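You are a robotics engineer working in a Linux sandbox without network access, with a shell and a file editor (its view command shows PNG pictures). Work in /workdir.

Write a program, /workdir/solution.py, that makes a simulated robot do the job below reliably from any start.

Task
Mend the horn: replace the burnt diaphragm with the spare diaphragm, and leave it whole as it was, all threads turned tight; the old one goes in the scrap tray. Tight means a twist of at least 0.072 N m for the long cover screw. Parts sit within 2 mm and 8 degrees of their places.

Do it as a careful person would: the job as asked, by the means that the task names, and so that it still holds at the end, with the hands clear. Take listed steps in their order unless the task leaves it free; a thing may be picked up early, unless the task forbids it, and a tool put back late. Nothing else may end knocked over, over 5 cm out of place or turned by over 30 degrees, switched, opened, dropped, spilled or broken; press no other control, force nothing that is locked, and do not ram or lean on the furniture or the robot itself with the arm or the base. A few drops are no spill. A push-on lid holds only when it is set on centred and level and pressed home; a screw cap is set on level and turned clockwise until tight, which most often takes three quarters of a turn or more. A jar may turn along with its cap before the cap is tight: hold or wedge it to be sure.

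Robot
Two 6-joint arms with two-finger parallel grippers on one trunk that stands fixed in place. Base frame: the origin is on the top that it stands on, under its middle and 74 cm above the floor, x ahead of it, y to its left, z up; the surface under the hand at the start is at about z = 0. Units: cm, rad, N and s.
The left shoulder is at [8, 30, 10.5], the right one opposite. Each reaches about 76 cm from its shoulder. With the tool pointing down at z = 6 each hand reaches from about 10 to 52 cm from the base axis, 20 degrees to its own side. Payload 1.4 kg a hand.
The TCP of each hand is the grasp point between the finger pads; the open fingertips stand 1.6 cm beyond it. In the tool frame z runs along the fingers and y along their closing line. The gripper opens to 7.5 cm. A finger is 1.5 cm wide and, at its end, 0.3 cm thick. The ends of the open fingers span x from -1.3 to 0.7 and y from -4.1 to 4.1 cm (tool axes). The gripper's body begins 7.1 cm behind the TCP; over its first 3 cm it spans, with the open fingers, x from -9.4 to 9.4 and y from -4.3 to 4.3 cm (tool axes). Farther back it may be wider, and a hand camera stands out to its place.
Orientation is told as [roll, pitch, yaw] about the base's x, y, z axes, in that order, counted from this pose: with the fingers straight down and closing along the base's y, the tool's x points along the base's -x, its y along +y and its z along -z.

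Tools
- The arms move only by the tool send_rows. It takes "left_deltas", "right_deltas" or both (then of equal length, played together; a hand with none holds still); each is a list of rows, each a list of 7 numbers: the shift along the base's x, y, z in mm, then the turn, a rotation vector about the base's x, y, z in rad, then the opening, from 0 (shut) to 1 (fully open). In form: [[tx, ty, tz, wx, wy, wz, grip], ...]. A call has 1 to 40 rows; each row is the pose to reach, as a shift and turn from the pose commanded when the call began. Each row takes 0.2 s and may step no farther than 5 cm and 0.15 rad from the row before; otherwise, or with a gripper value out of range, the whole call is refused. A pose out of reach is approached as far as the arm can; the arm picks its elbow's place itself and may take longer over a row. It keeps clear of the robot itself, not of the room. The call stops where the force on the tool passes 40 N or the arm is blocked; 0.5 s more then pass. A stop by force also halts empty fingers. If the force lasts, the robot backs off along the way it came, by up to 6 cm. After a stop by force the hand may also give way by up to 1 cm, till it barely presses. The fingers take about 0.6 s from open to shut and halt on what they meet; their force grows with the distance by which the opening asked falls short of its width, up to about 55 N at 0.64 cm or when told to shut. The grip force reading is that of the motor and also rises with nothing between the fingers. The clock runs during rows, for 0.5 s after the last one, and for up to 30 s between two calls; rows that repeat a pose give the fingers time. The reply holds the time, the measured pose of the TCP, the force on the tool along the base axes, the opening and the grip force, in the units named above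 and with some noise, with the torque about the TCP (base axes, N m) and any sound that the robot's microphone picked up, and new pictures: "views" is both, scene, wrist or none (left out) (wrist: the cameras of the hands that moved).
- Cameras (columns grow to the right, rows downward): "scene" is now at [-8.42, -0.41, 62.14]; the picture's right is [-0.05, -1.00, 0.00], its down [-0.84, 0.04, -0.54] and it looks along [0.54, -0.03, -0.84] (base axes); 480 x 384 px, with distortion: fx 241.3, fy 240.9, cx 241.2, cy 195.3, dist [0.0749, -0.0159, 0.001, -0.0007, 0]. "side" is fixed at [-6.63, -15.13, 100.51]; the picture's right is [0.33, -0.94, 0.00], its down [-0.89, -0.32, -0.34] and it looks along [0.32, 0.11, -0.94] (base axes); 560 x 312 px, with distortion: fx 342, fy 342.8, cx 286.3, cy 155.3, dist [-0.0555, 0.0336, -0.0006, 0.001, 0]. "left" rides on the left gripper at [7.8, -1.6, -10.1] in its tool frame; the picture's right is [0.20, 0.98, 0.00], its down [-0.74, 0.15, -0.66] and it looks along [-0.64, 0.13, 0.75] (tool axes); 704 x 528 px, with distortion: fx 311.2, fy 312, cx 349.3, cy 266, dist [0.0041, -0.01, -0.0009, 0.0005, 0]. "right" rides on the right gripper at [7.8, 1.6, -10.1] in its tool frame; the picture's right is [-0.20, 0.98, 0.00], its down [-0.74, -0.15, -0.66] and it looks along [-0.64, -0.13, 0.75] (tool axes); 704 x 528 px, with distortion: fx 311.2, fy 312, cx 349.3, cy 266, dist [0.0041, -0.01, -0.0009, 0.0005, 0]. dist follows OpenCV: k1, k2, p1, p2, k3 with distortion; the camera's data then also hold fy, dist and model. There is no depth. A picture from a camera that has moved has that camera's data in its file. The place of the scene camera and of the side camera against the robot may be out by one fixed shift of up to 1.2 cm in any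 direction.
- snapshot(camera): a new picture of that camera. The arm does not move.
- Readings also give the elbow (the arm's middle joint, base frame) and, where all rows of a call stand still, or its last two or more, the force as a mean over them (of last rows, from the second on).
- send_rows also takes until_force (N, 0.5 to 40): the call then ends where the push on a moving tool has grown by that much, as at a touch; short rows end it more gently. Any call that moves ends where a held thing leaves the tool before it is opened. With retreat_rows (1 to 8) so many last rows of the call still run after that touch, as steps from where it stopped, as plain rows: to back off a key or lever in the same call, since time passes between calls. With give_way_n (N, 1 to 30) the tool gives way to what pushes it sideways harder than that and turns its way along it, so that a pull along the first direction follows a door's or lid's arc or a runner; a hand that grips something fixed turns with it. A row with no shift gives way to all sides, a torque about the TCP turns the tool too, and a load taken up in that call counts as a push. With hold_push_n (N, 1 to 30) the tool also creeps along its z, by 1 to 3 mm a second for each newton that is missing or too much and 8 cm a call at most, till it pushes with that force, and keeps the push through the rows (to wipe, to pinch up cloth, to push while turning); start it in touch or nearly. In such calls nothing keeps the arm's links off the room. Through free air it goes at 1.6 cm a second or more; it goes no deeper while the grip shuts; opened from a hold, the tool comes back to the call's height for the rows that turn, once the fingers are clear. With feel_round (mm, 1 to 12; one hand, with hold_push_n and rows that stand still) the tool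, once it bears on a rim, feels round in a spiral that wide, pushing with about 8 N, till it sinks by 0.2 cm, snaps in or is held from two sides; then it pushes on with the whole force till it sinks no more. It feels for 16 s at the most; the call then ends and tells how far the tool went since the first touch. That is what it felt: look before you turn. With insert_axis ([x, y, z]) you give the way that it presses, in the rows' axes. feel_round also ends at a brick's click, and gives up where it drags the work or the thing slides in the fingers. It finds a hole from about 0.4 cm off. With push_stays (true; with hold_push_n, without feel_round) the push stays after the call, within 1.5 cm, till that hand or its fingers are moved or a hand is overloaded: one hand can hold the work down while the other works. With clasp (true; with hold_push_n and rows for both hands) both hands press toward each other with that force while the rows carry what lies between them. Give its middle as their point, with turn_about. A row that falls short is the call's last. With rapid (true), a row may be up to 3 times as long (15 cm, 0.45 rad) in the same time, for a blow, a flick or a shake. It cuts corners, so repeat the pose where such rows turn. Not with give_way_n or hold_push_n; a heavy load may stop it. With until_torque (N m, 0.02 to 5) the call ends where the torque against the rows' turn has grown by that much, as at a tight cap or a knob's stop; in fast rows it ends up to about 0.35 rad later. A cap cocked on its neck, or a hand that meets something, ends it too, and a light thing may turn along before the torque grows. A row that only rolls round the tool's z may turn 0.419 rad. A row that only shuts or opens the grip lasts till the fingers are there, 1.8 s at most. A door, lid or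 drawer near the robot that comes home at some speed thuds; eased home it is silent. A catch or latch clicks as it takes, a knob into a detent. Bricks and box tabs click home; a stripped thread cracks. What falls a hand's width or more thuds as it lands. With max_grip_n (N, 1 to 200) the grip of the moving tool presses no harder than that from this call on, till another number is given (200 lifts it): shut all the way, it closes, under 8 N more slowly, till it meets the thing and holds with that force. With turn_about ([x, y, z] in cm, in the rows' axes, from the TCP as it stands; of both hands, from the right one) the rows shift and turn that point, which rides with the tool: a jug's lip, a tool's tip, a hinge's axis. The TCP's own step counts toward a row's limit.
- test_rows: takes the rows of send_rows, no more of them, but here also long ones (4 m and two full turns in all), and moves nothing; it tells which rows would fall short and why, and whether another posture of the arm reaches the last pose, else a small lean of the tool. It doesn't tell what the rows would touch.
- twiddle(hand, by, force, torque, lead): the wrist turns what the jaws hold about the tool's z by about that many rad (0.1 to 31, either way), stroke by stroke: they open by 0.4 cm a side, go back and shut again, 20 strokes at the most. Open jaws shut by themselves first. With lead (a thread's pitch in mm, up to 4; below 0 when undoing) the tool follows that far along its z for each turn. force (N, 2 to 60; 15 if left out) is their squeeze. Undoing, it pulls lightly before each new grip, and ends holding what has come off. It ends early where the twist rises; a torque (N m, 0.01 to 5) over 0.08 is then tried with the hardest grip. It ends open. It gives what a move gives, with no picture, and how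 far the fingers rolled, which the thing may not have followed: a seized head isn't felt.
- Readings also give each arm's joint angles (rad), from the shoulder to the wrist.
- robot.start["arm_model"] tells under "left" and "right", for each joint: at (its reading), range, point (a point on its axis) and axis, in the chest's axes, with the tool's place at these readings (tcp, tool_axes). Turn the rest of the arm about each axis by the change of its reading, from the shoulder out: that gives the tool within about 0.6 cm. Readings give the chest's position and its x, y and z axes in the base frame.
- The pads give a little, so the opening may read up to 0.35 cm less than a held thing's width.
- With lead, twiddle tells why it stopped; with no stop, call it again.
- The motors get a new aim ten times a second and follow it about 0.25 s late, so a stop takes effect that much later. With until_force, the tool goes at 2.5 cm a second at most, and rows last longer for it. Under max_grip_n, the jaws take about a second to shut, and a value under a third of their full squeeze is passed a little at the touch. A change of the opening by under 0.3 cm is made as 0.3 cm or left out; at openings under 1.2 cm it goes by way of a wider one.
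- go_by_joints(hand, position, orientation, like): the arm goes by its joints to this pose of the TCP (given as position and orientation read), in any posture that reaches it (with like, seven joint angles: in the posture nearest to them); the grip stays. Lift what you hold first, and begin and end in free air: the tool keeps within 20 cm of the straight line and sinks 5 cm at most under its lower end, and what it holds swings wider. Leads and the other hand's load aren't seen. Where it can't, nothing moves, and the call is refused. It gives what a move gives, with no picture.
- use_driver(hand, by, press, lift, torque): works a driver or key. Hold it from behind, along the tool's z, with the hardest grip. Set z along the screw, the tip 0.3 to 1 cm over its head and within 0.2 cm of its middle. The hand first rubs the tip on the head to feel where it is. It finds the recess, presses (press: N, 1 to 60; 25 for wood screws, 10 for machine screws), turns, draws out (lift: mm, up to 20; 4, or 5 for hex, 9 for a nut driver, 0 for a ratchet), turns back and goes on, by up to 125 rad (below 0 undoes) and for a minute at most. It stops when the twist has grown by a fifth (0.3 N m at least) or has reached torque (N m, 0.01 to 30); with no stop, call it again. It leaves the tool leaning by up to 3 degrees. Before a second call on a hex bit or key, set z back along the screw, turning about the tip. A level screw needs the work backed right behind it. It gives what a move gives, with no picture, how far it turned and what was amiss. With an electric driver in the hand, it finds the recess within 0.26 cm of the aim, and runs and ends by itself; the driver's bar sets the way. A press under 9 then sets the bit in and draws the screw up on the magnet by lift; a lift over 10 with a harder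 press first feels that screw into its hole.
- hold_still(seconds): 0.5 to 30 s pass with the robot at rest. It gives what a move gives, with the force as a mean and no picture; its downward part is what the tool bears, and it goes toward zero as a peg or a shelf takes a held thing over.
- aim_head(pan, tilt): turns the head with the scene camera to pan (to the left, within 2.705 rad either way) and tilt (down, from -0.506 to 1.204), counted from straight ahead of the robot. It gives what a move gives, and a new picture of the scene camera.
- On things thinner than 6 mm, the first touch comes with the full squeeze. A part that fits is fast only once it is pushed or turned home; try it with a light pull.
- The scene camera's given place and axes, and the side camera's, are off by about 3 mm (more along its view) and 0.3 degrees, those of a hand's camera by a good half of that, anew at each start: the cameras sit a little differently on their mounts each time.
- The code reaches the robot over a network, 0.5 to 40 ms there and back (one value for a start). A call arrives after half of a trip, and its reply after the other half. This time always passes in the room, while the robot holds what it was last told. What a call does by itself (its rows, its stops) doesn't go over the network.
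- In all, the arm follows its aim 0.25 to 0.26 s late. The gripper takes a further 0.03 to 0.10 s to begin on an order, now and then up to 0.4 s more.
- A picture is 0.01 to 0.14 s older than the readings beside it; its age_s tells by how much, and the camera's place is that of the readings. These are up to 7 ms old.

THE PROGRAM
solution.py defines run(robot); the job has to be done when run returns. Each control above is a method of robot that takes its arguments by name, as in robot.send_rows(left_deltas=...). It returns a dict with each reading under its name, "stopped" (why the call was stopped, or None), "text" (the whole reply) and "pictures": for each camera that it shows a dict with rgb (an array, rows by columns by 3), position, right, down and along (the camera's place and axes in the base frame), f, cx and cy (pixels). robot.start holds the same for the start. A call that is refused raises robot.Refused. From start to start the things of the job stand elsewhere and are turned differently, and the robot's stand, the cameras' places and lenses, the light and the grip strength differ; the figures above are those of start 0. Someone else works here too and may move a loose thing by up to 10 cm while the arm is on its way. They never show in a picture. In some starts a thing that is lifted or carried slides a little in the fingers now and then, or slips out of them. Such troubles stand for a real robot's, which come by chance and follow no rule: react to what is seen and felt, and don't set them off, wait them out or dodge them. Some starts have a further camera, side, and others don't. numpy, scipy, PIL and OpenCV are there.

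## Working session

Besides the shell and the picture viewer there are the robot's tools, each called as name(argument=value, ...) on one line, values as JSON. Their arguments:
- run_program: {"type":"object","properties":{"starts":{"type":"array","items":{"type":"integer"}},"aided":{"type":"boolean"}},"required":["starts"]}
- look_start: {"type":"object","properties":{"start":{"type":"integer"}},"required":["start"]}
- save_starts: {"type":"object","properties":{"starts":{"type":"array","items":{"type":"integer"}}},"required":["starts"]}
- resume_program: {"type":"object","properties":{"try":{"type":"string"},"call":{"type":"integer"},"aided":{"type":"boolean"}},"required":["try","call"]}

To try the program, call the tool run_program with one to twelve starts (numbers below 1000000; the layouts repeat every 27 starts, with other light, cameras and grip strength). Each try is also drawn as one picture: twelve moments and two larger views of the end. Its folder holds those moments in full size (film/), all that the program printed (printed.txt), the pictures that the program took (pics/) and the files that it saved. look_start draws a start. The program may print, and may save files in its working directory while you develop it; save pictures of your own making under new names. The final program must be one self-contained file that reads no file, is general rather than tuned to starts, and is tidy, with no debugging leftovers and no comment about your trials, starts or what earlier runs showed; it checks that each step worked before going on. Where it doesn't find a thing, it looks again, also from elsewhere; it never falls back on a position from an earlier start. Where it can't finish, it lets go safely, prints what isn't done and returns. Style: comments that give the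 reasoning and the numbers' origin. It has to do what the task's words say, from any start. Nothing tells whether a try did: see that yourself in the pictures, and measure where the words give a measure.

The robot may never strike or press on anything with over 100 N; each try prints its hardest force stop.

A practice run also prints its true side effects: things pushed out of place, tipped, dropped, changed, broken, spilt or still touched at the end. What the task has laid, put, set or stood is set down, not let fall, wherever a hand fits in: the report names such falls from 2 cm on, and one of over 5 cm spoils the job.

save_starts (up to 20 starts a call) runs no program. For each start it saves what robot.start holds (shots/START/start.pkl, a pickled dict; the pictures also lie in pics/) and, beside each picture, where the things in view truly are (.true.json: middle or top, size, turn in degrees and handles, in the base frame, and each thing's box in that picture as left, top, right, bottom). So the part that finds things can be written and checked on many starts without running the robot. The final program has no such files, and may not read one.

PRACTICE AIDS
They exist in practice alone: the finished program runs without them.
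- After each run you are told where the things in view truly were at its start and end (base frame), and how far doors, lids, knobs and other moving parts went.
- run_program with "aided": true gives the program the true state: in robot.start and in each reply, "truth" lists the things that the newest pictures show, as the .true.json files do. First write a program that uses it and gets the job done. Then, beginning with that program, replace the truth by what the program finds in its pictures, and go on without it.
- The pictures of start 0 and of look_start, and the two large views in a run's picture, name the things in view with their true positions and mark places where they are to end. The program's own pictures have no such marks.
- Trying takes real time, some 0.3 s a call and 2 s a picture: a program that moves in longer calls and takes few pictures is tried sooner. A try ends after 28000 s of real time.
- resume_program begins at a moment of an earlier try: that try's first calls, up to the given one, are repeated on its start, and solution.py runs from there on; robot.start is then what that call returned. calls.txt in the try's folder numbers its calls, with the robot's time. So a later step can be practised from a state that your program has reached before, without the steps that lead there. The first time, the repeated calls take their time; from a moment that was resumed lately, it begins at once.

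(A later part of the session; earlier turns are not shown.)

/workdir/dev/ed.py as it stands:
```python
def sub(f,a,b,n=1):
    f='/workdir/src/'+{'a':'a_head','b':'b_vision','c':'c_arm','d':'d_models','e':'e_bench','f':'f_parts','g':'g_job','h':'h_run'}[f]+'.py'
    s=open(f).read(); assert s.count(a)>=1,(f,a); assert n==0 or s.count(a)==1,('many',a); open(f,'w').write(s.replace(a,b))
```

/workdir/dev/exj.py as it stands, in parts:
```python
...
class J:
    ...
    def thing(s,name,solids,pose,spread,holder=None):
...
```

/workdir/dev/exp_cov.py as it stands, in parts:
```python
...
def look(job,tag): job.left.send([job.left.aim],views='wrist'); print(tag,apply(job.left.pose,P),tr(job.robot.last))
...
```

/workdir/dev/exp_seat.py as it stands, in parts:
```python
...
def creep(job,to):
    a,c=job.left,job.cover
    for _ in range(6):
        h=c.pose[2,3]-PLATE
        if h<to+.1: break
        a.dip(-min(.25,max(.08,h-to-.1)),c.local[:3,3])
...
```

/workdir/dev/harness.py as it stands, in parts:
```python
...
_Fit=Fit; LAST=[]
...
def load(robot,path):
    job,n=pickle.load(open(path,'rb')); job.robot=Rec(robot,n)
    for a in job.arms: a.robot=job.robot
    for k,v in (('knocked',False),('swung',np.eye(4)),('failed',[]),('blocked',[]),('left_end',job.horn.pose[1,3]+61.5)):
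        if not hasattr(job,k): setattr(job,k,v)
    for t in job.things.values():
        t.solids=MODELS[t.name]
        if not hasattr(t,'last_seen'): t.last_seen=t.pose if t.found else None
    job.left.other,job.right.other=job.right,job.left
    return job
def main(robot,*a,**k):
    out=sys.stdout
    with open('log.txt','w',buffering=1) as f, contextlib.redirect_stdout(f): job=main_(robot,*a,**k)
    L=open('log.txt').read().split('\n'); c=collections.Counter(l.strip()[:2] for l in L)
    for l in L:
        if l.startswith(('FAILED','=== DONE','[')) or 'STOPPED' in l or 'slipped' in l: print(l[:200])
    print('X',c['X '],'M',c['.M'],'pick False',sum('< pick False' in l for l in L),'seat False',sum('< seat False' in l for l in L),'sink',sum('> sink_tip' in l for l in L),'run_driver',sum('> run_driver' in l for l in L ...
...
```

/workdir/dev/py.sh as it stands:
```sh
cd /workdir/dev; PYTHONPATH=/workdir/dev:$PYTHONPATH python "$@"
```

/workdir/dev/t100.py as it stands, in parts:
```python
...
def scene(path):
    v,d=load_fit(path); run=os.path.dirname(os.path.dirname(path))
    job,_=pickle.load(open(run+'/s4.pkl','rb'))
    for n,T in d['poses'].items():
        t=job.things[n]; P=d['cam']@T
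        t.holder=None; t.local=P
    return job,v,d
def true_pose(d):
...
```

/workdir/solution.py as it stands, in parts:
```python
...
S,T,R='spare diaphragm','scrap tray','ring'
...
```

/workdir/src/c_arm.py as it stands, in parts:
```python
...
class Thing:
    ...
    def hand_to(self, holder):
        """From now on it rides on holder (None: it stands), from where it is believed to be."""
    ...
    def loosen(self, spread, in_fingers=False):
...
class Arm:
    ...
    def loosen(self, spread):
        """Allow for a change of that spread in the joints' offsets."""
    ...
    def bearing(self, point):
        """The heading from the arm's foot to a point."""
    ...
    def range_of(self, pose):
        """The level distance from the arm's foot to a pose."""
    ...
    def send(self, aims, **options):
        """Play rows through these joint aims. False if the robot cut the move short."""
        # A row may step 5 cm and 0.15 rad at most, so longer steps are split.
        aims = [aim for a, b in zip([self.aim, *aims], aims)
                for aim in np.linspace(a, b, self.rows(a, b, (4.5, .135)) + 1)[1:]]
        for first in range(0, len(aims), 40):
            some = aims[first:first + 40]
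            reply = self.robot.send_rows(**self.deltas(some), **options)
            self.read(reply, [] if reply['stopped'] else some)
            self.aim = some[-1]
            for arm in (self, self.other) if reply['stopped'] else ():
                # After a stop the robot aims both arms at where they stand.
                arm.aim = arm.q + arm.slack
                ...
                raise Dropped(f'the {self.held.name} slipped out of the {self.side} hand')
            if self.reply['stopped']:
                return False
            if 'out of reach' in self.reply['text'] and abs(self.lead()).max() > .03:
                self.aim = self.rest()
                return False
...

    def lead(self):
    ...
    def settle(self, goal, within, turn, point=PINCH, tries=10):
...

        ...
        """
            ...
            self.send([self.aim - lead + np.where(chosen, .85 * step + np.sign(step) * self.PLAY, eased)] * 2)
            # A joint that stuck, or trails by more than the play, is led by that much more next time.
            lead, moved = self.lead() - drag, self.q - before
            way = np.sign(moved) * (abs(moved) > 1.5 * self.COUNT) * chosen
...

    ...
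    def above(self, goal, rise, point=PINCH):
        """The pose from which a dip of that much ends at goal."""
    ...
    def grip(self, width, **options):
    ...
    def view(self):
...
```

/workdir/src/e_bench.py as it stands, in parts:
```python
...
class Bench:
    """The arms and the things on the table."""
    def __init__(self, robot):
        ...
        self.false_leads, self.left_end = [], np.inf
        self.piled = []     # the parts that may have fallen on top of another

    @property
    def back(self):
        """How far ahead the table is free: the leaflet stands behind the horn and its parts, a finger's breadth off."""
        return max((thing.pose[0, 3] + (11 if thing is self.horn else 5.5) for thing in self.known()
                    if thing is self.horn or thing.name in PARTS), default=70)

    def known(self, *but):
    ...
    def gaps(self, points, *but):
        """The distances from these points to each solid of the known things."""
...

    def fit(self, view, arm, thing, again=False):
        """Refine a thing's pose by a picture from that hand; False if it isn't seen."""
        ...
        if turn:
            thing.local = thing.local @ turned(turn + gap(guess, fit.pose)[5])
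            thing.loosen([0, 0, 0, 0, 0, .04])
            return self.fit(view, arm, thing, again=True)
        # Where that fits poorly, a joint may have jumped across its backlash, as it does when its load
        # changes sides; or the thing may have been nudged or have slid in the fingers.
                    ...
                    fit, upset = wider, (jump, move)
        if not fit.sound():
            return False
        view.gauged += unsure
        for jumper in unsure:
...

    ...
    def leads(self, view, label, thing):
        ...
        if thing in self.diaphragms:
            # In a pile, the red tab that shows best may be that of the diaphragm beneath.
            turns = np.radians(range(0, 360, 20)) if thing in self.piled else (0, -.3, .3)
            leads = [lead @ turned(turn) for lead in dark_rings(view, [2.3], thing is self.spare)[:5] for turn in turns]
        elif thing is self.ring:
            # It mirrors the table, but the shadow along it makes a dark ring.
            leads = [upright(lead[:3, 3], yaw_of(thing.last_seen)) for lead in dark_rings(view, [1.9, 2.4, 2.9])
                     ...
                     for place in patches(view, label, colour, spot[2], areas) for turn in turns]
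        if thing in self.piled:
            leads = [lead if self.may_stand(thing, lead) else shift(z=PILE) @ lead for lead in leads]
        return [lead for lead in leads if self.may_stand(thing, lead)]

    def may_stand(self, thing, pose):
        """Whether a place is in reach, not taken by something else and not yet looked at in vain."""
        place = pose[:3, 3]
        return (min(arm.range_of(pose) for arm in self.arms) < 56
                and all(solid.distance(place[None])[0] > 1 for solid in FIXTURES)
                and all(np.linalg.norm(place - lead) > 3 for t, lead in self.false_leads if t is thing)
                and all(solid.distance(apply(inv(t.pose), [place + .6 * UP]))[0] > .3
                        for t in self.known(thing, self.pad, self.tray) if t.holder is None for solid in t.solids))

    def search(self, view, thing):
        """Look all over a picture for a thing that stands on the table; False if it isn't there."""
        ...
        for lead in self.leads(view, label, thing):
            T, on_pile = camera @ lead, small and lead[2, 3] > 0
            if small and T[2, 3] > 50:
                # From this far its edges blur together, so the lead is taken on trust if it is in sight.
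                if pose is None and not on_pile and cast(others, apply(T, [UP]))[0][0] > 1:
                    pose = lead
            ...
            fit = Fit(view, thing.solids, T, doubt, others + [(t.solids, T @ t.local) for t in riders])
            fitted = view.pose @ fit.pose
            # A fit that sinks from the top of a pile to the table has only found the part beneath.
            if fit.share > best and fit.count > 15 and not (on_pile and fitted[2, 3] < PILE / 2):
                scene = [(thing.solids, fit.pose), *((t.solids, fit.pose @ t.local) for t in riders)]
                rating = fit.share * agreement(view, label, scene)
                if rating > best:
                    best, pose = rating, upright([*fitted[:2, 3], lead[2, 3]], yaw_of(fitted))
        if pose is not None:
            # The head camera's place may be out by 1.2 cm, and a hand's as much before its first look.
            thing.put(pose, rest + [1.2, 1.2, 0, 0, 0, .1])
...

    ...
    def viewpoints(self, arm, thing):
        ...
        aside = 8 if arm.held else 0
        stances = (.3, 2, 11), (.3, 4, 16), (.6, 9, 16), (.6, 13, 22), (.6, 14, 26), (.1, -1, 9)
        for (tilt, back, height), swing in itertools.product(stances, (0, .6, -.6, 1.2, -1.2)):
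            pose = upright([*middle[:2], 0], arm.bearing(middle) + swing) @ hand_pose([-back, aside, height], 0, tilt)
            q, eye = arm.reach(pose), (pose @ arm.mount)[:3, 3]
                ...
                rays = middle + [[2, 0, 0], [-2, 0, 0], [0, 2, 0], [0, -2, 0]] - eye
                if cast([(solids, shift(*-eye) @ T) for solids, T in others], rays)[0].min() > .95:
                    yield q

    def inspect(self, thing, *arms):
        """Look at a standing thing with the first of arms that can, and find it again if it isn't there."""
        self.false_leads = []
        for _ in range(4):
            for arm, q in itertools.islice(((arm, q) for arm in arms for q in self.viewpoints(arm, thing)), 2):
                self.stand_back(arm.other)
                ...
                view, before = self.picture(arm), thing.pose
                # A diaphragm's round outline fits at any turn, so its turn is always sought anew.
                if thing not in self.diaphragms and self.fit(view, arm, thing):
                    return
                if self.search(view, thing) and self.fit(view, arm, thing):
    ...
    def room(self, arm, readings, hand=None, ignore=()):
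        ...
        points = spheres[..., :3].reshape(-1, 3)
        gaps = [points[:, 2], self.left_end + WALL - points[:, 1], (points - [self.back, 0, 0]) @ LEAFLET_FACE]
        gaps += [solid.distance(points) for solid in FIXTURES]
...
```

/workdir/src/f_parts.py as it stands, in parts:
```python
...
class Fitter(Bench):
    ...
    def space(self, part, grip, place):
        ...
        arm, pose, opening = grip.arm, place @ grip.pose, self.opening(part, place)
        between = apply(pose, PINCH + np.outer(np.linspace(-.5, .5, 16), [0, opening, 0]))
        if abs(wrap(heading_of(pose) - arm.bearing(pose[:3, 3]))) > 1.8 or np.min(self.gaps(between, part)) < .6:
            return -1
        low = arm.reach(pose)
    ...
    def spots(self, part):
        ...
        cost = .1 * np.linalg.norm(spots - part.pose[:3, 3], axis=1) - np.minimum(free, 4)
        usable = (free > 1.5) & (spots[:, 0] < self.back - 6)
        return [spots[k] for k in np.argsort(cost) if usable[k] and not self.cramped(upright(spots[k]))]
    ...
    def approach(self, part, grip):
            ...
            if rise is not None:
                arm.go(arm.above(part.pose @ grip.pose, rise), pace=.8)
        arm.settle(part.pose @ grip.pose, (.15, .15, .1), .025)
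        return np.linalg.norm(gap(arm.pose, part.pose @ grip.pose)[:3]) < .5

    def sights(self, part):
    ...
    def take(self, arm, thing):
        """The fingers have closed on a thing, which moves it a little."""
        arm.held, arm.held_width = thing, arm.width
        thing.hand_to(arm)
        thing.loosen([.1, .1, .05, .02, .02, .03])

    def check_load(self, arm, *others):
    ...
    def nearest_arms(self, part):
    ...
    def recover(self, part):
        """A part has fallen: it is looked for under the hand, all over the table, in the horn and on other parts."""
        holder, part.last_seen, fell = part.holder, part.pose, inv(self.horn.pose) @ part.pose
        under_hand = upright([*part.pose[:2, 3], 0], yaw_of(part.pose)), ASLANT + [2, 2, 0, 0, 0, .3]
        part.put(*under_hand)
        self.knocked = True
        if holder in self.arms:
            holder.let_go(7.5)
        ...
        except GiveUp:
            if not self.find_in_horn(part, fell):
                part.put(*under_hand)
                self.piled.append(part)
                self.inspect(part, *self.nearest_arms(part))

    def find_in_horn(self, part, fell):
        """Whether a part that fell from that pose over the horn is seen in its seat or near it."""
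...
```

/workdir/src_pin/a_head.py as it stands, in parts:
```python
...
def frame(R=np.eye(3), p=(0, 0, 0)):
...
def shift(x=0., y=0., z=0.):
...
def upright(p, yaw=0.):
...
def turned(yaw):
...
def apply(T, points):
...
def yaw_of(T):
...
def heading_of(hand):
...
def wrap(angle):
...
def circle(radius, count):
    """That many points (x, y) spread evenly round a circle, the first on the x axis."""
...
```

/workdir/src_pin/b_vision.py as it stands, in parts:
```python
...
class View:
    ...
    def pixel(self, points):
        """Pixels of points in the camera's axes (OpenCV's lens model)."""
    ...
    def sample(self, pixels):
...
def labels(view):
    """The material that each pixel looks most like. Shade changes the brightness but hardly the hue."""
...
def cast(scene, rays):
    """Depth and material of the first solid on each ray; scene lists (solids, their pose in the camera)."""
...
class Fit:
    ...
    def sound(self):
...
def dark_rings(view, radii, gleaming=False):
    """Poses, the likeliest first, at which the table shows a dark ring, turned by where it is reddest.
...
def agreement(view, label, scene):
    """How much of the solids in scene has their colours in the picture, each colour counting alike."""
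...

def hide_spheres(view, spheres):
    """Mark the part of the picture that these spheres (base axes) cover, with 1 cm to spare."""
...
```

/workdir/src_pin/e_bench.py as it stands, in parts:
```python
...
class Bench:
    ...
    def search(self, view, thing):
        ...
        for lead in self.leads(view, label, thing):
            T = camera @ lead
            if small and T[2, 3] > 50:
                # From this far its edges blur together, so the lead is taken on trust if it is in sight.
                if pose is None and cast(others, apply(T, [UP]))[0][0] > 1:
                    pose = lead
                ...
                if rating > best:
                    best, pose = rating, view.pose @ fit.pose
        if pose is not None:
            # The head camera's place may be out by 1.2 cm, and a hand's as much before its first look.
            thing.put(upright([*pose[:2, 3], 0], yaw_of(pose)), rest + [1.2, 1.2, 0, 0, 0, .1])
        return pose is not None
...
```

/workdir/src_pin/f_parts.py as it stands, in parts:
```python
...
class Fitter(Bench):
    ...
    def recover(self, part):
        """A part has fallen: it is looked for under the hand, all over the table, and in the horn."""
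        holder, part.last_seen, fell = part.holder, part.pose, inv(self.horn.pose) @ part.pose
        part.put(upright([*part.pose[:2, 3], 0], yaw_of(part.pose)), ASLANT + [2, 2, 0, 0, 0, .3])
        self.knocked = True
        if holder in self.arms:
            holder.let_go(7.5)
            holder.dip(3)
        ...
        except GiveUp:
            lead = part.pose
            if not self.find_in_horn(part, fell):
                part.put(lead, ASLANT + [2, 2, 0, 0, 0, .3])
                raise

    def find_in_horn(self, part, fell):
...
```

```bash
cd /workdir && cat > /tmp/e3.py <<'EOF'
from ed import sub
sub('b','''def hide_spheres(view, spheres):''','''def likeness(view, T):
    """Which of the ring and the two diaphragms lies at T, as their outlines are much alike.

    The spare's dome is twice as bright as its frame. A frame's brightness is about 30, the ring's 60 or more.
    """
    rim, middle = (np.median(view.sample(view.pixel(apply(T, [np.c_[circle(radius, 12), np.ones(12)]])))[..., 0])
                   for radius in (2.4, .9))
    return SPARE if middle > 1.4 * rim else RING if rim > 52 else BURNT


def hide_spheres(view, spheres):''')
sub('e','''        self.piled = []     # the parts that may have fallen on top of another

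    @property
    def back(self):
        """How far ahead the table is free: the leaflet stands behind the horn and its parts, a finger's breadth off."""
        return max((thing.pose[0, 3] + (11 if thing is self.horn else 5.5) for thing in self.known()
''','''        self.fallen = set()     # the parts that have fallen and have not been picked up since

    def back(self, *but):
        """How far ahead the table is free: the leaflet stands behind the horn and its parts, a finger's breadth off."""
        return max((thing.pose[0, 3] + (11 if thing is self.horn else 5.5) for thing in self.known(*but)
''')
sub('e','[self.back, 0, 0]','[self.back(), 0, 0]')
sub('f','self.back - 6','self.back() - 6')
sub('e','''    def fit(self, view, arm, thing, again=False):''','''    def mistaken(self, view, thing, T):
        """Whether what fits the outline of a fallen part at T is another part."""
        return thing in self.fallen - {self.cover} and likeness(view, T) is not thing.solids

    def fit(self, view, arm, thing, again=False):''')
sub('e','''            thing.local = thing.local @ turned(turn + gap(guess, fit.pose)[5])
            thing.loosen([0, 0, 0, 0, 0, .04])
            return self.fit(view, arm, thing, again=True)
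''','''            unturned, thing.local = thing.local, thing.local @ turned(turn + gap(guess, fit.pose)[5])
            thing.loosen([0, 0, 0, 0, 0, .04])
            if self.fit(view, arm, thing, again=True):
                return True
            thing.local = unturned
''')
sub('e','''        if not fit.sound():
            return False
''','''        if not fit.sound() or self.mistaken(view, thing, fit.pose):
            return False
''')
sub('e','''            # In a pile, the red tab that shows best may be that of the diaphragm beneath.
            turns = np.radians(range(0, 360, 20)) if thing in self.piled else (0, -.3, .3)
            leads = [lead @ turned(turn) for lead in dark_rings(view, [2.3], thing is self.spare)[:5] for turn in turns]
''','''            leads = [lead @ turned(turn) for lead in dark_rings(view, [2.3], thing is self.spare)[:5]
                     for turn in (0, -.3, .3)]
''')
sub('e','''        if thing in self.piled:
            leads = [lead if self.may_stand(thing, lead) else shift(z=PILE) @ lead for lead in leads]
        return [lead for lead in leads if self.may_stand(thing, lead)]
''','''        if thing in self.fallen:
            leads.append(upright([*thing.pose[:2, 3], 0], yaw_of(thing.pose)))
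            leads += [pose for lead in leads for pose in self.perches(thing, lead)]
        return [lead for lead in leads if self.may_stand(thing, lead)]

    def perches(self, part, lead):
        """The poses over a lead in which a part would lie on something low, or lean on something."""
        place, radius = lead[:3, 3], part.solids[0].radius
        if abs(np.min(self.gaps([place + PILE * UP], part))) < .7:
            # The lead's turn may be that of a diaphragm beneath.
            for turn in np.arange(0, 6, .9) if part in self.diaphragms else [0]:
                yield shift(z=PILE) @ lead @ turned(turn)
        for tilt, way in itertools.product((.2, .35, .55, .8), np.c_[circle(1, 12), np.zeros(12)]):
            lean, middle = rot(tilt * np.cross(way, UP)), place + radius * np.sin(tilt) * UP
            if abs(np.min(self.gaps(middle + np.outer([0, .5, 1], radius * lean @ way), part))) < .7:
                yield frame(lean @ lead[:3, :3], middle)
''')
sub('e','''        place = pose[:3, 3]
        return (min(arm.range_of(pose) for arm in self.arms) < 56
''','''        place = pose[:3, 3]
        if thing in self.fallen and place[0] > self.back(thing) + 1 and place[1] < self.horn.pose[1, 3] + 30:
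            # That would be one of the leaflet's pictures of it.
            return False
        return (min(arm.range_of(pose) for arm in self.arms) < 56
''')
sub('e','''            T, on_pile = camera @ lead, small and lead[2, 3] > 0
''','''            T = camera @ lead
''')
sub('e','if pose is None and not on_pile and cast','if pose is None and cast')
sub('e','''            fitted = view.pose @ fit.pose
            # A fit that sinks from the top of a pile to the table has only found the part beneath.
            if fit.share > best and fit.count > 15 and not (on_pile and fitted[2, 3] < PILE / 2):
''','''            if fit.share > best and fit.count > 15 and not self.mistaken(view, thing, fit.pose):
''')
sub('e','''                    best, pose = rating, upright([*fitted[:2, 3], lead[2, 3]], yaw_of(fitted))
        if pose is not None:
''','''                    best, pose = rating, view.pose @ fit.pose
        if pose is not None:
            pose = pose if thing in self.fallen and pose[2, 3] > PILE / 2 else upright([*pose[:2, 3], 0], yaw_of(pose))
''')
sub('e','''        stances = (.3, 2, 11), (.3, 4, 16), (.6, 9, 16), (.6, 13, 22), (.6, 14, 26), (.1, -1, 9)
''','''        stances = (.3, 2, 11), (.3, 4, 16), (.6, 9, 16), (.6, 13, 22), (.6, 14, 26), (.1, -1, 9)
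        half_hidden = []
''')
sub('e','''                if cast([(solids, shift(*-eye) @ T) for solids, T in others], rays)[0].min() > .95:
                    yield q
''','''                clear = cast([(solids, shift(*-eye) @ T) for solids, T in others], rays)[0] > .95
                if clear.all():
                    yield q
                elif clear.sum() > 1 and thing in self.fallen:
                    half_hidden.append(q)
        yield from half_hidden
''')
sub('e','''        for _ in range(4):
            for arm, q in itertools.islice''','''        for _ in range(6):
            for arm, q in itertools.islice''')
sub('e','''                # A diaphragm's round outline fits at any turn, so its turn is always sought anew.
                if thing not in self.diaphragms and self.fit(view, arm, thing):
''','''                # A diaphragm's outline fits at any turn and a fallen part's half fits at any lean: both are sought anew.
                if thing not in (*self.diaphragms, *self.fallen) and self.fit(view, arm, thing):
''')
sub('f','''        between = apply(pose, PINCH + np.outer(np.linspace(-.5, .5, 16), [0, opening, 0]))
        if abs(wrap(heading_of(pose) - arm.bearing(pose[:3, 3]))) > 1.8 or np.min(self.gaps(between, part)) < .6:
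''','''        swept = apply(pose, [PINCH + [0, side * width, 0] for side in (-.5, .5)
                             for width in np.linspace(PARTS[part.name].width, opening, 3)])
        if abs(wrap(heading_of(pose) - arm.bearing(pose[:3, 3]))) > 1.8 or np.min(self.gaps(swept, part)) < .6:
''')
sub('f','''        """A part has fallen: it is looked for under the hand, all over the table, in the horn and on other parts."""
        holder, part.last_seen, fell = part.holder, part.pose, inv(self.horn.pose) @ part.pose
        under_hand = upright([*part.pose[:2, 3], 0], yaw_of(part.pose)), ASLANT + [2, 2, 0, 0, 0, .3]
        part.put(*under_hand)
        self.knocked = True
''','''        """A part has fallen: it is looked for under the hand, all over the table, and in the horn."""
        holder, part.last_seen, fell = part.holder, part.pose, inv(self.horn.pose) @ part.pose
        part.put(upright([*part.pose[:2, 3], 0], yaw_of(part.pose)), ASLANT + [2, 2, 0, 0, 0, .3])
        self.fallen.add(part)
        self.knocked = True
''')
sub('f','''            if not self.find_in_horn(part, fell):
                part.put(*under_hand)
                self.piled.append(part)
                self.inspect(part, *self.nearest_arms(part))
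''','''            lead = part.pose
            if not self.find_in_horn(part, fell):
                part.put(lead, ASLANT + [2, 2, 0, 0, 0, .3])
                raise
''')
sub('f','''        arm.held, arm.held_width = thing, arm.width
        thing.hand_to(arm)
''','''        arm.held, arm.held_width = thing, arm.width
        self.fallen.discard(thing)
        thing.hand_to(arm)
''')
sub('f','''                arm.go(arm.above(part.pose @ grip.pose, rise), pace=.8)
''','''                arm.go(arm.above(part.pose @ grip.pose, rise), pace=.8)
                if arm.reply['stopped']:
                    return False
''')
sub('c','''            # A joint that stuck, or trails by more than the play, is led by that much more next time.
''','''            if self.reply['stopped']:
                return False
            # A joint that stuck, or trails by more than the play, is led by that much more next time.
''')
EOF
bash dev/py.sh /tmp/e3.py && awk 'length>120' src/*.py; grep -n "upright(\[\*[a-z_.]*pose\[:2, 3\]" src/*.py
cat > dev/t102.py <<'EOF'
from t100 import *
from multiprocessing import Pool
def one(path):
    job,v,d=scene('/workdir/runs/'+path); thing=job.things[d['name']]; tr=true_pose(d)
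    job.fallen={thing}; job.false_leads=[]; thing.last_seen=thing.pose; t0=time.time()
    n=len(job.leads(v,labels(v),thing)); r=Bench.search(job,v,thing); Q=thing.pose
    return '%s %s leads %d %.0fs %s %s tilt %.0f yaw %.0f'%(path,tr and (tr['centre'],tr['tilt'],tr['yaw']+90),n,time.time()-t0,r,Q[:3,3],np.degrees(np.arccos(min(1,Q[2,2]))),np.degrees(yaw_of(Q)))
for l in Pool(8).map(one,sys.argv[1:]): print(l)
EOF
cd runs; bash ../dev/py.sh /workdir/dev/t102.py 091_start323/fits/{323,327}_ring.pkl 091_start332/fits/298_ring.pkl 091_start333/fits/298_ring.pkl 091_start329/fits/{203,205,270}_cover.pkl 091_start328/fits/{274,282,284}_ring.pkl 091_start331/fits/190_ring.pkl 091_start326/fits/288_burnt.pkl 091_start322/fits/227_ring.pkl 091_start330/fits/226_ring.pkl $(for r in 330:burnt 331:spare 322:spare; do n=$(sed -n "/\[drop\] ${r#*:}/,\$p" 091_start${r%:*}/log.txt | grep -m1 -E "^ +[.X].* l ${r#*:}" | awk '{print $2}'); echo 091_start${r%:*}/fits/${n}_${r#*:}.pkl; done)
```

```text
                # A diaphragm's outline fits at any turn and a fallen part's half fits at any lean: both are sought anew.
src/e_bench.py:147:            leads.append(upright([*thing.pose[:2, 3], 0], yaw_of(thing.pose)))
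src/e_bench.py:198:            pose = pose if thing in self.fallen and pose[2, 3] > PILE / 2 else upright([*pose[:2, 3], 0], yaw_of(pose))
src/f_parts.py:227:        part.put(upright([*part.pose[:2, 3], place[2, 3]], yaw_of(part.pose)), FLAT + [.4, .4, 0, 0, 0, .03])
src/f_parts.py:341:        part.put(upright([*part.pose[:2, 3], 0], yaw_of(part.pose)), ASLANT + [2, 2, 0, 0, 0, .3])
src/g_job.py:349:                horn.put(upright([*horn.pose[:2, 3], 0], yaw_of(horn.pose)), FLAT + NUDGE)
091_start323/fits/323_ring.pkl ([37.0, 7.7, 2.0], 37, 14.0) leads 103 62s False [37.42  8.39  0.  ] tilt 0 yaw 16
091_start323/fits/327_ring.pkl ([37.0, 7.7, 2.0], 37, 14.0) leads 0 4s False [53.2  6.6  0. ] tilt 0 yaw 16
091_start332/fits/298_ring.pkl ([20.0, -8.1, 1.3], 18, -17.0) leads 122 71s False [19.51 -8.09  0.31] tilt 7 yaw -11
091_start333/fits/298_ring.pkl ([15.1, -8.7, 1.4], 21, -17.0) leads 129 77s False [14.86 -8.54  0.36] tilt 14 yaw -13
091_start329/fits/203_cover.pkl ([24.1, -13.1, 2.7], 11, -13.0) leads 46 40s True [ 23.75 -13.12   0.86] tilt 11 yaw -14
091_start329/fits/205_cover.pkl ([24.1, -13.1, 2.7], 11, -13.0) leads 46 39s True [ 23.72 -13.04   0.91] tilt 11 yaw -32
091_start329/fits/270_cover.pkl ([24.1, -13.1, 2.7], 11, -13.0) leads 100 77s False [ 23.64 -12.65   1.1 ] tilt 0 yaw -13
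091_start328/fits/274_ring.pkl ([28.5, 5.5, 2.3], 131, 183.0) leads 70 45s False [31.76 17.84 -0.  ] tilt 0 yaw 14
091_start328/fits/282_ring.pkl ([28.5, 5.5, 2.3], 131, 183.0) leads 127 80s False [36.05  9.05 -0.  ] tilt 0 yaw 16
091_start328/fits/284_ring.pkl ([28.5, 5.5, 2.3], 131, 183.0) leads 141 78s False [36.05  9.05 -0.  ] tilt 0 yaw 16
091_start331/fits/190_ring.pkl ([22.6, -11.3, 1.4], 20, -9.0) leads 110 55s False [ 21.5  -14.33  -0.  ] tilt 0 yaw -14
091_start326/fits/288_burnt.pkl ([22.0, -9.5, 1.6], 18, -29.0) leads 328 109s False [21.74 -9.6   0.  ] tilt 0 yaw -27
091_start322/fits/227_ring.pkl ([41.6, 20.4, 0.9], 0, 38.0) leads 86 44s False [41.98 21.15 -0.  ] tilt 0 yaw 38
091_start330/fits/226_ring.pkl ([38.7, 27.5, 0.5], 0, 49.0) leads 61 35s False [39.64 28.    0.  ] tilt 0 yaw 48
091_start330/fits/300_burnt.pkl ([38.7, 33.4, 1.7], 0, 58.0) leads 213 61s False [ 38.71 -10.45   7.81] tilt 0 yaw 59
091_start331/fits/364_spare.pkl ([36.0, 46.3, 1.7], 0, 87.0) leads 135 44s False [ 37.72 -10.89   7.8 ] tilt 1 yaw 92
091_start322/fits/389_spare.pkl ([38.7, 45.4, 1.6], 15, 85.0) leads 165 49s False [37.98 -9.85  7.8 ] tilt 1 yaw 79
```

```bash
cd /workdir && nproc && cat > /tmp/e4.py <<'EOF'
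from ed import sub
sub('e','''                # A diaphragm's outline fits at any turn and a fallen part's half fits at any lean: both are sought anew.
''','''                # A diaphragm's outline fits at any turn, and half a fallen part's at any lean: both are sought anew.
''')
sub('e','''            T = camera @ lead
            if small and''','''            T = camera @ lead
            if best > .65 and lead[2, 3] > PILE / 3:
                # The perches come last, and one good fit makes the rest of them needless.
                break
            if small and''')
EOF
bash dev/py.sh /tmp/e4.py; sed -i 's/t.holder=None; t.local=P/t.holder=None; t.local=P; t.solids=MODELS[n]/' dev/t100.py
cd runs; export OMP_NUM_THREADS=1 OPENBLAS_NUM_THREADS=1; bash ../dev/py.sh /workdir/dev/t102.py 091_start323/fits/323_ring.pkl 091_start332/fits/298_ring.pkl 091_start333/fits/298_ring.pkl 091_start329/fits/270_cover.pkl 091_start328/fits/{274,282,284}_ring.pkl 091_start331/fits/190_ring.pkl 091_start326/fits/288_burnt.pkl 091_start322/fits/227_ring.pkl 091_start330/fits/226_ring.pkl $(for r in 330:burnt 331:spare 322:spare; do n=$(sed -n "/\[drop\] ${r#*:}/,\$p" 091_start${r%:*}/log.txt | grep -m1 -E "^ +[.].* l ${r#*:}" | awk '{print $2}'); echo 091_start${r%:*}/fits/${n}_${r#*:}.pkl; done)
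```

```text
2
091_start323/fits/323_ring.pkl ([37.0, 7.7, 2.0], 37, 14.0) leads 103 18s True [36.29 12.68  0.  ] tilt 0 yaw 18
091_start332/fits/298_ring.pkl ([20.0, -8.1, 1.3], 18, -17.0) leads 122 51s True [19.46 -7.75  0.93] tilt 18 yaw -14
091_start333/fits/298_ring.pkl ([15.1, -8.7, 1.4], 21, -17.0) leads 129 12s True [14.8  -8.36  1.12] tilt 21 yaw -14
091_start329/fits/270_cover.pkl ([24.1, -13.1, 2.7], 11, -13.0) leads 100 57s False [ 23.64 -12.65   1.1 ] tilt 0 yaw -13
091_start328/fits/274_ring.pkl ([28.5, 5.5, 2.3], 131, 183.0) leads 70 41s False [31.76 17.84 -0.  ] tilt 0 yaw 14
091_start328/fits/282_ring.pkl ([28.5, 5.5, 2.3], 131, 183.0) leads 127 31s True [27.55  7.02  2.28] tilt 50 yaw 10
091_start328/fits/284_ring.pkl ([28.5, 5.5, 2.3], 131, 183.0) leads 141 30s True [28.66  7.95  3.18] tilt 47 yaw 10
091_start331/fits/190_ring.pkl ([22.6, -11.3, 1.4], 20, -9.0) leads 110 11s True [ 22.14 -12.35   0.72] tilt 22 yaw -12
091_start326/fits/288_burnt.pkl ([22.0, -9.5, 1.6], 18, -29.0) leads 328 77s True [36.75 -6.37  0.78] tilt 44 yaw 66
091_start322/fits/227_ring.pkl ([41.6, 20.4, 0.9], 0, 38.0) leads 86 5s True [41.77 21.23  0.  ] tilt 0 yaw 38
091_start330/fits/226_ring.pkl ([38.7, 27.5, 0.5], 0, 49.0) leads 61 5s True [39.69 27.71  0.  ] tilt 0 yaw 44
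091_start330/fits/300_burnt.pkl ([38.7, 33.4, 1.7], 0, 58.0) leads 213 29s True [ 35.01 -14.97   0.96] tilt 24 yaw -15
091_start331/fits/370_spare.pkl ([36.0, 46.3, 1.7], 0, 87.0) leads 124 5s True [36.29 46.25  0.67] tilt 1 yaw 87
091_start322/fits/389_spare.pkl ([38.7, 45.4, 1.6], 15, 85.0) leads 165 36s False [37.98 -9.85  7.8 ] tilt 1 yaw 79
```

```bash
cd /workdir && cat > dev/t103.py <<'EOF'
from t100 import *
from multiprocessing import Pool
def one(path):
    job,v,d=scene('/workdir/runs/'+path); thing=job.things[d['name']]; tr=true_pose(d)
    job.fallen={thing}; job.false_leads=[]; thing.last_seen=thing.pose; cam=inv(v.pose); lab=labels(v)
    others=[(t.solids,cam@t.pose) for t in job.known(thing)]; doubt=np.diag(np.array([1.5,1.5,.6,.03,.03,.3])**2+ASLANT**2); R=[]
    for lead in job.leads(v,lab,thing):
        F=harness._Fit(v,thing.solids,cam@lead,doubt,others)
        if F.share>.35 and F.count>15 and not job.mistaken(v,thing,F.pose):
            Q=v.pose@F.pose; a=agreement(v,lab,[(thing.solids,F.pose)])
            R.append((F.share*a,F.share,F.count,np.min(job.gaps(apply(Q,thing.corners),thing)),np.degrees(np.arccos(min(1,Q[2,2]))),Q[:3,3]))
    s='%s %s\n'%(path,tr and (tr['centre'],tr['tilt'])); seen=[]
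    for r in sorted(R,key=lambda r:-r[0]):
        if r[0]>.3 and all(np.linalg.norm(r[5]-p)>1 for p in seen) and len(seen)<5: seen.append(r[5]); s+='   %.2f %.2f/%d gap %.1f tilt %.0f %s\n'%r
    return s
for l in Pool(2).map(one,sys.argv[1:]): print(l,end='')
EOF
cd runs; export OMP_NUM_THREADS=1 OPENBLAS_NUM_THREADS=1; grep -E "^ +[.].* l burnt" 091_start330/log.txt | awk '{print $2,$6}' | tr '\n' ';';  grep -E "^ +[.].* l spare" 091_start322/log.txt | awk '{print $2,$6}' | tr '\n' ';'; bash ../dev/py.sh /workdir/dev/t103.py 091_start323/fits/323_ring.pkl 091_start326/fits/288_burnt.pkl 091_start330/fits/300_burnt.pkl 091_start328/fits/{282,290}_ring.pkl
```

```text
261 0.73/61;263 0.82/73;265 0.84/74;275 0.85/66;300 0.71/58;302 0.70/57;313 0.75/63;315 0.43/24;373 0.48/64;378 0.41/67;380 0.35/56;382 0.41/53;390 0.44/47;394 0.41/44;404 0.60/85;21 0.84/145;23 0.84/142;25 0.75/124;33 0.75/88;35 0.92/125;45 0.88/148;338 0.85/146;343 0.87/142;345 0.84/129;347 0.88/133;355 0.83/101;389 0.61/58;450 0.85/142;453 0.77/122;455 0.74/113;457 0.73/107;467 0.93/115;469 0.68/84;471 0.51/41;473 0.61/47;481 0.55/42;490 0.73/72;519 0.85/79;091_start323/fits/323_ring.pkl ([37.0, 7.7, 2.0], 37)
   0.71 0.71/99 gap -0.7 tilt 38 [37.26  8.17  0.23]
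   0.67 0.67/16 gap -0.9 tilt 24 [36.29 12.68  0.53]
   0.58 0.58/77 gap -0.3 tilt 41 [38.28  9.16 -2.16]
   0.56 0.56/59 gap -0.1 tilt 37 [30.   16.83  1.37]
   0.56 0.56/70 gap 0.3 tilt 7 [37.45  8.4  -1.5 ]
091_start326/fits/288_burnt.pkl ([22.0, -9.5, 1.6], 18)
   0.60 0.63/31 gap -0.8 tilt 44 [36.75 -6.37  0.78]
   0.54 0.70/90 gap 0.4 tilt 36 [21.93 -9.72  1.1 ]
   0.49 0.49/30 gap -0.6 tilt 24 [32.11 -5.29  1.25]
   0.49 0.49/28 gap -0.8 tilt 32 [36.11 -6.74 -0.35]
   0.44 0.51/44 gap -0.5 tilt 52 [ 22.48 -11.79   1.16]
091_start330/fits/300_burnt.pkl ([38.7, 33.4, 1.7], 0)
   0.95 0.96/23 gap -0.4 tilt 24 [ 35.01 -14.97   0.96]
   0.41 0.42/23 gap -0.7 tilt 30 [ 34.11 -13.4    0.99]
   0.36 0.71/27 gap -1.4 tilt 21 [40.13 -5.94  0.7 ]
   0.30 0.60/32 gap -1.3 tilt 25 [39.73 -5.61  1.61]
091_start328/fits/282_ring.pkl ([28.5, 5.5, 2.3], 131)
   0.86 0.86/77 gap 0.0 tilt 50 [27.55  7.02  2.28]
   0.53 0.53/29 gap -0.2 tilt 18 [31.98  8.14  0.04]
091_start328/fits/290_ring.pkl ([28.5, 5.5, 2.3], 131)
   0.40 0.40/21 gap -0.3 tilt 40 [ 23.   -18.45   3.27]
```

```bash
cd /workdir && cat > /tmp/e5.py <<'EOF'
from ed import sub
sub('e','''                rating = fit.share * agreement(view, label, scene)
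''','''                # Of a fallen part's many leads, some that are mostly hidden would fit by chance.
                shown = min(1, fit.count / 70) if thing in self.fallen else 1
                rating = fit.share * shown * agreement(view, label, scene)
''')
EOF
bash dev/py.sh /tmp/e5.py; sed -n '/    def search/,/    def viewpoints/p' src/e_bench.py; sed -i "s/(('knocked',False),/(('fallen',set()),('knocked',False),/" dev/harness.py
cd runs; export OMP_NUM_THREADS=1 OPENBLAS_NUM_THREADS=1; bash ../dev/py.sh /workdir/dev/t102.py 091_start323/fits/323_ring.pkl 091_start326/fits/288_burnt.pkl 091_start330/fits/{300,373,378}_burnt.pkl 091_start322/fits/450_spare.pkl
```

```text
    def search(self, view, thing):
        """Look all over a picture for a thing that stands on the table; False if it isn't there."""
        label, camera = labels(view), inv(view.pose)
        riders = [t for t in self.things.values() if t.holder is thing]
        others = [(t.solids, camera @ t.pose) for t in self.known(thing, *riders)]
        small = thing in (self.ring, *self.diaphragms)
        rest = ASLANT if small or thing is self.cover else FLAT
        doubt = np.diag(np.array([1.5, 1.5, .6, .03, .03, .3]) ** 2 + rest ** 2)
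        best, pose = .35, None
        for lead in self.leads(view, label, thing):
            T = camera @ lead
            if best > .65 and lead[2, 3] > PILE / 3:
                # The perches come last, and one good fit makes the rest of them needless.
                break
            if small and T[2, 3] > 50:
                # From this far its edges blur together, so the lead is taken on trust if it is in sight.
                if pose is None and cast(others, apply(T, [UP]))[0][0] > 1:
                    pose = lead
                continue
            fit = Fit(view, thing.solids, T, doubt, others + [(t.solids, T @ t.local) for t in riders])
            if fit.share > best and fit.count > 15 and not self.mistaken(view, thing, fit.pose):
                scene = [(thing.solids, fit.pose), *((t.solids, fit.pose @ t.local) for t in riders)]
                # Of a fallen part's many leads, some that are mostly hidden would fit by chance.
                shown = min(1, fit.count / 70) if thing in self.fallen else 1
                rating = fit.share * shown * agreement(view, label, scene)
                if rating > best:
                    best, pose = rating, view.pose @ fit.pose
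        if pose is not None:
            pose = pose if thing in self.fallen and pose[2, 3] > PILE / 2 else upright([*pose[:2, 3], 0], yaw_of(pose))
            # The head camera's place may be out by 1.2 cm, and a hand's as much before its first look.
            thing.put(pose, rest + [1.2, 1.2, 0, 0, 0, .1])
        return pose is not None

    def hunt(self, thing):
        """Find a thing with the head camera or else with the hands', which also see behind the horn."""
        if self.search(self.overview(), thing):
            return
        for swing, arm in itertools.product((1., .4, -.3), self.arms):
            if not arm.held:
                self.travel(arm, arm.folded(swing * arm.mirror) + [0, .14, .05, 0, 0, 0])
                view = self.picture(arm)
                if thing is not self.horn and self.horn.found:
                    self.fit(view, arm, self.horn)
                    view.pose = arm.pose @ arm.mount
                if self.search(view, thing):
                    return
        raise GiveUp(f'the {thing.name} is nowhere to be seen')

    def viewpoints(self, arm, thing):
091_start323/fits/323_ring.pkl ([37.0, 7.7, 2.0], 37, 14.0) leads 103 15s True [37.26  8.17  0.  ] tilt 0 yaw 20
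091_start326/fits/288_burnt.pkl ([22.0, -9.5, 1.6], 18, -29.0) leads 328 64s True [21.93 -9.72  1.1 ] tilt 36 yaw -21
091_start330/fits/300_burnt.pkl ([38.7, 33.4, 1.7], 0, 58.0) leads 213 39s False [ 38.71 -10.45   7.81] tilt 0 yaw 59
091_start330/fits/373_burnt.pkl ([38.7, 33.4, 1.7], 0, 58.0) leads 124 30s True [40.3  33.18  0.67] tilt 0 yaw 57
091_start330/fits/378_burnt.pkl ([38.7, 33.4, 1.7], 0, 58.0) leads 181 9s True [40.51 33.37  0.92] tilt 1 yaw 58
091_start322/fits/450_spare.pkl ([38.7, 45.4, 1.6], 15, 85.0) leads 124 4s True [38.74 45.91  0.67] tilt 15 yaw 86
```

```bash
cd /workdir && cat > /tmp/e6.py <<'EOF'
from ed import sub
sub('e','''        if pose is not None:
            pose = pose if thing in self.fallen and pose[2, 3] > PILE / 2 else upright([*pose[:2, 3], 0], yaw_of(pose))
            # The head camera's place may be out by 1.2 cm, and a hand's as much before its first look.
            thing.put(pose, rest + [1.2, 1.2, 0, 0, 0, .1])
        return pose is not None
''','''        if pose is None:
            return False
        perched = thing in self.fallen and (pose[2, 3] > PILE / 2 or pose[2, 2] < np.cos(.2))
        # The head camera's place may be out by 1.2 cm, and a hand's as much before its first look.
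        thing.put(pose if perched else upright([*pose[:2, 3], 0], yaw_of(pose)), rest + [1.2, 1.2, 0, 0, 0, .1])
        return True
''')
EOF
bash dev/py.sh /tmp/e6.py; sed -i "/print('\[cwd\]'/d" dev/exp_slip.py
sed -i "s/or 'STOPPED' in l or 'slipped' in l: print(l\[:200\])/or 'slipped' in l: print(l[:200])/" dev/harness.py
cat > solution.py <<'EOF'
import sys; sys.path.insert(0,'/workdir/dev')
import exp_slip
S,T,R,C='spare diaphragm','scrap tray','ring','cover'
PLANS=[[(5,(T,(0,9.6,6))),(6,(S,(0,0,3.5)))],
       [(5,(S,(0,0,3.5))),(7,(R,(2,0,5)))],
       [(5,.25),(6,.25),(8,.5)],
       [(5,(T,(-2,-9.6,6))),(6,(S,(1,1,5)))],
       [(5,(S,(1,1,5))),(6,.7)],
       [(5,.5),(6,.5),(7,.6)],
       [(4,(S,(3,2,6))),(6,(S,(3.5,0,5)))],
       [(5,(C,(5,0,7))),(6,.85)],
       [(5,.1),(6,.1),(8,.85)],
       [(4,.1),(5,.35),(6,.35)],
       [(7,.85),(8,.75),(9,.15)],
       [(5,(S,(3.5,0,5))),(7,(T,(0,9.8,6)))]]
def run(robot):
    exp_slip.run(robot,PLANS)
EOF
rm -rf dev/tickets; python -c "
import sys; sys.path.insert(0,'dev'); import solution"; df -h /workdir | tail -1
```

```text
/dev/vda        252G   13G   69G  16% /
```

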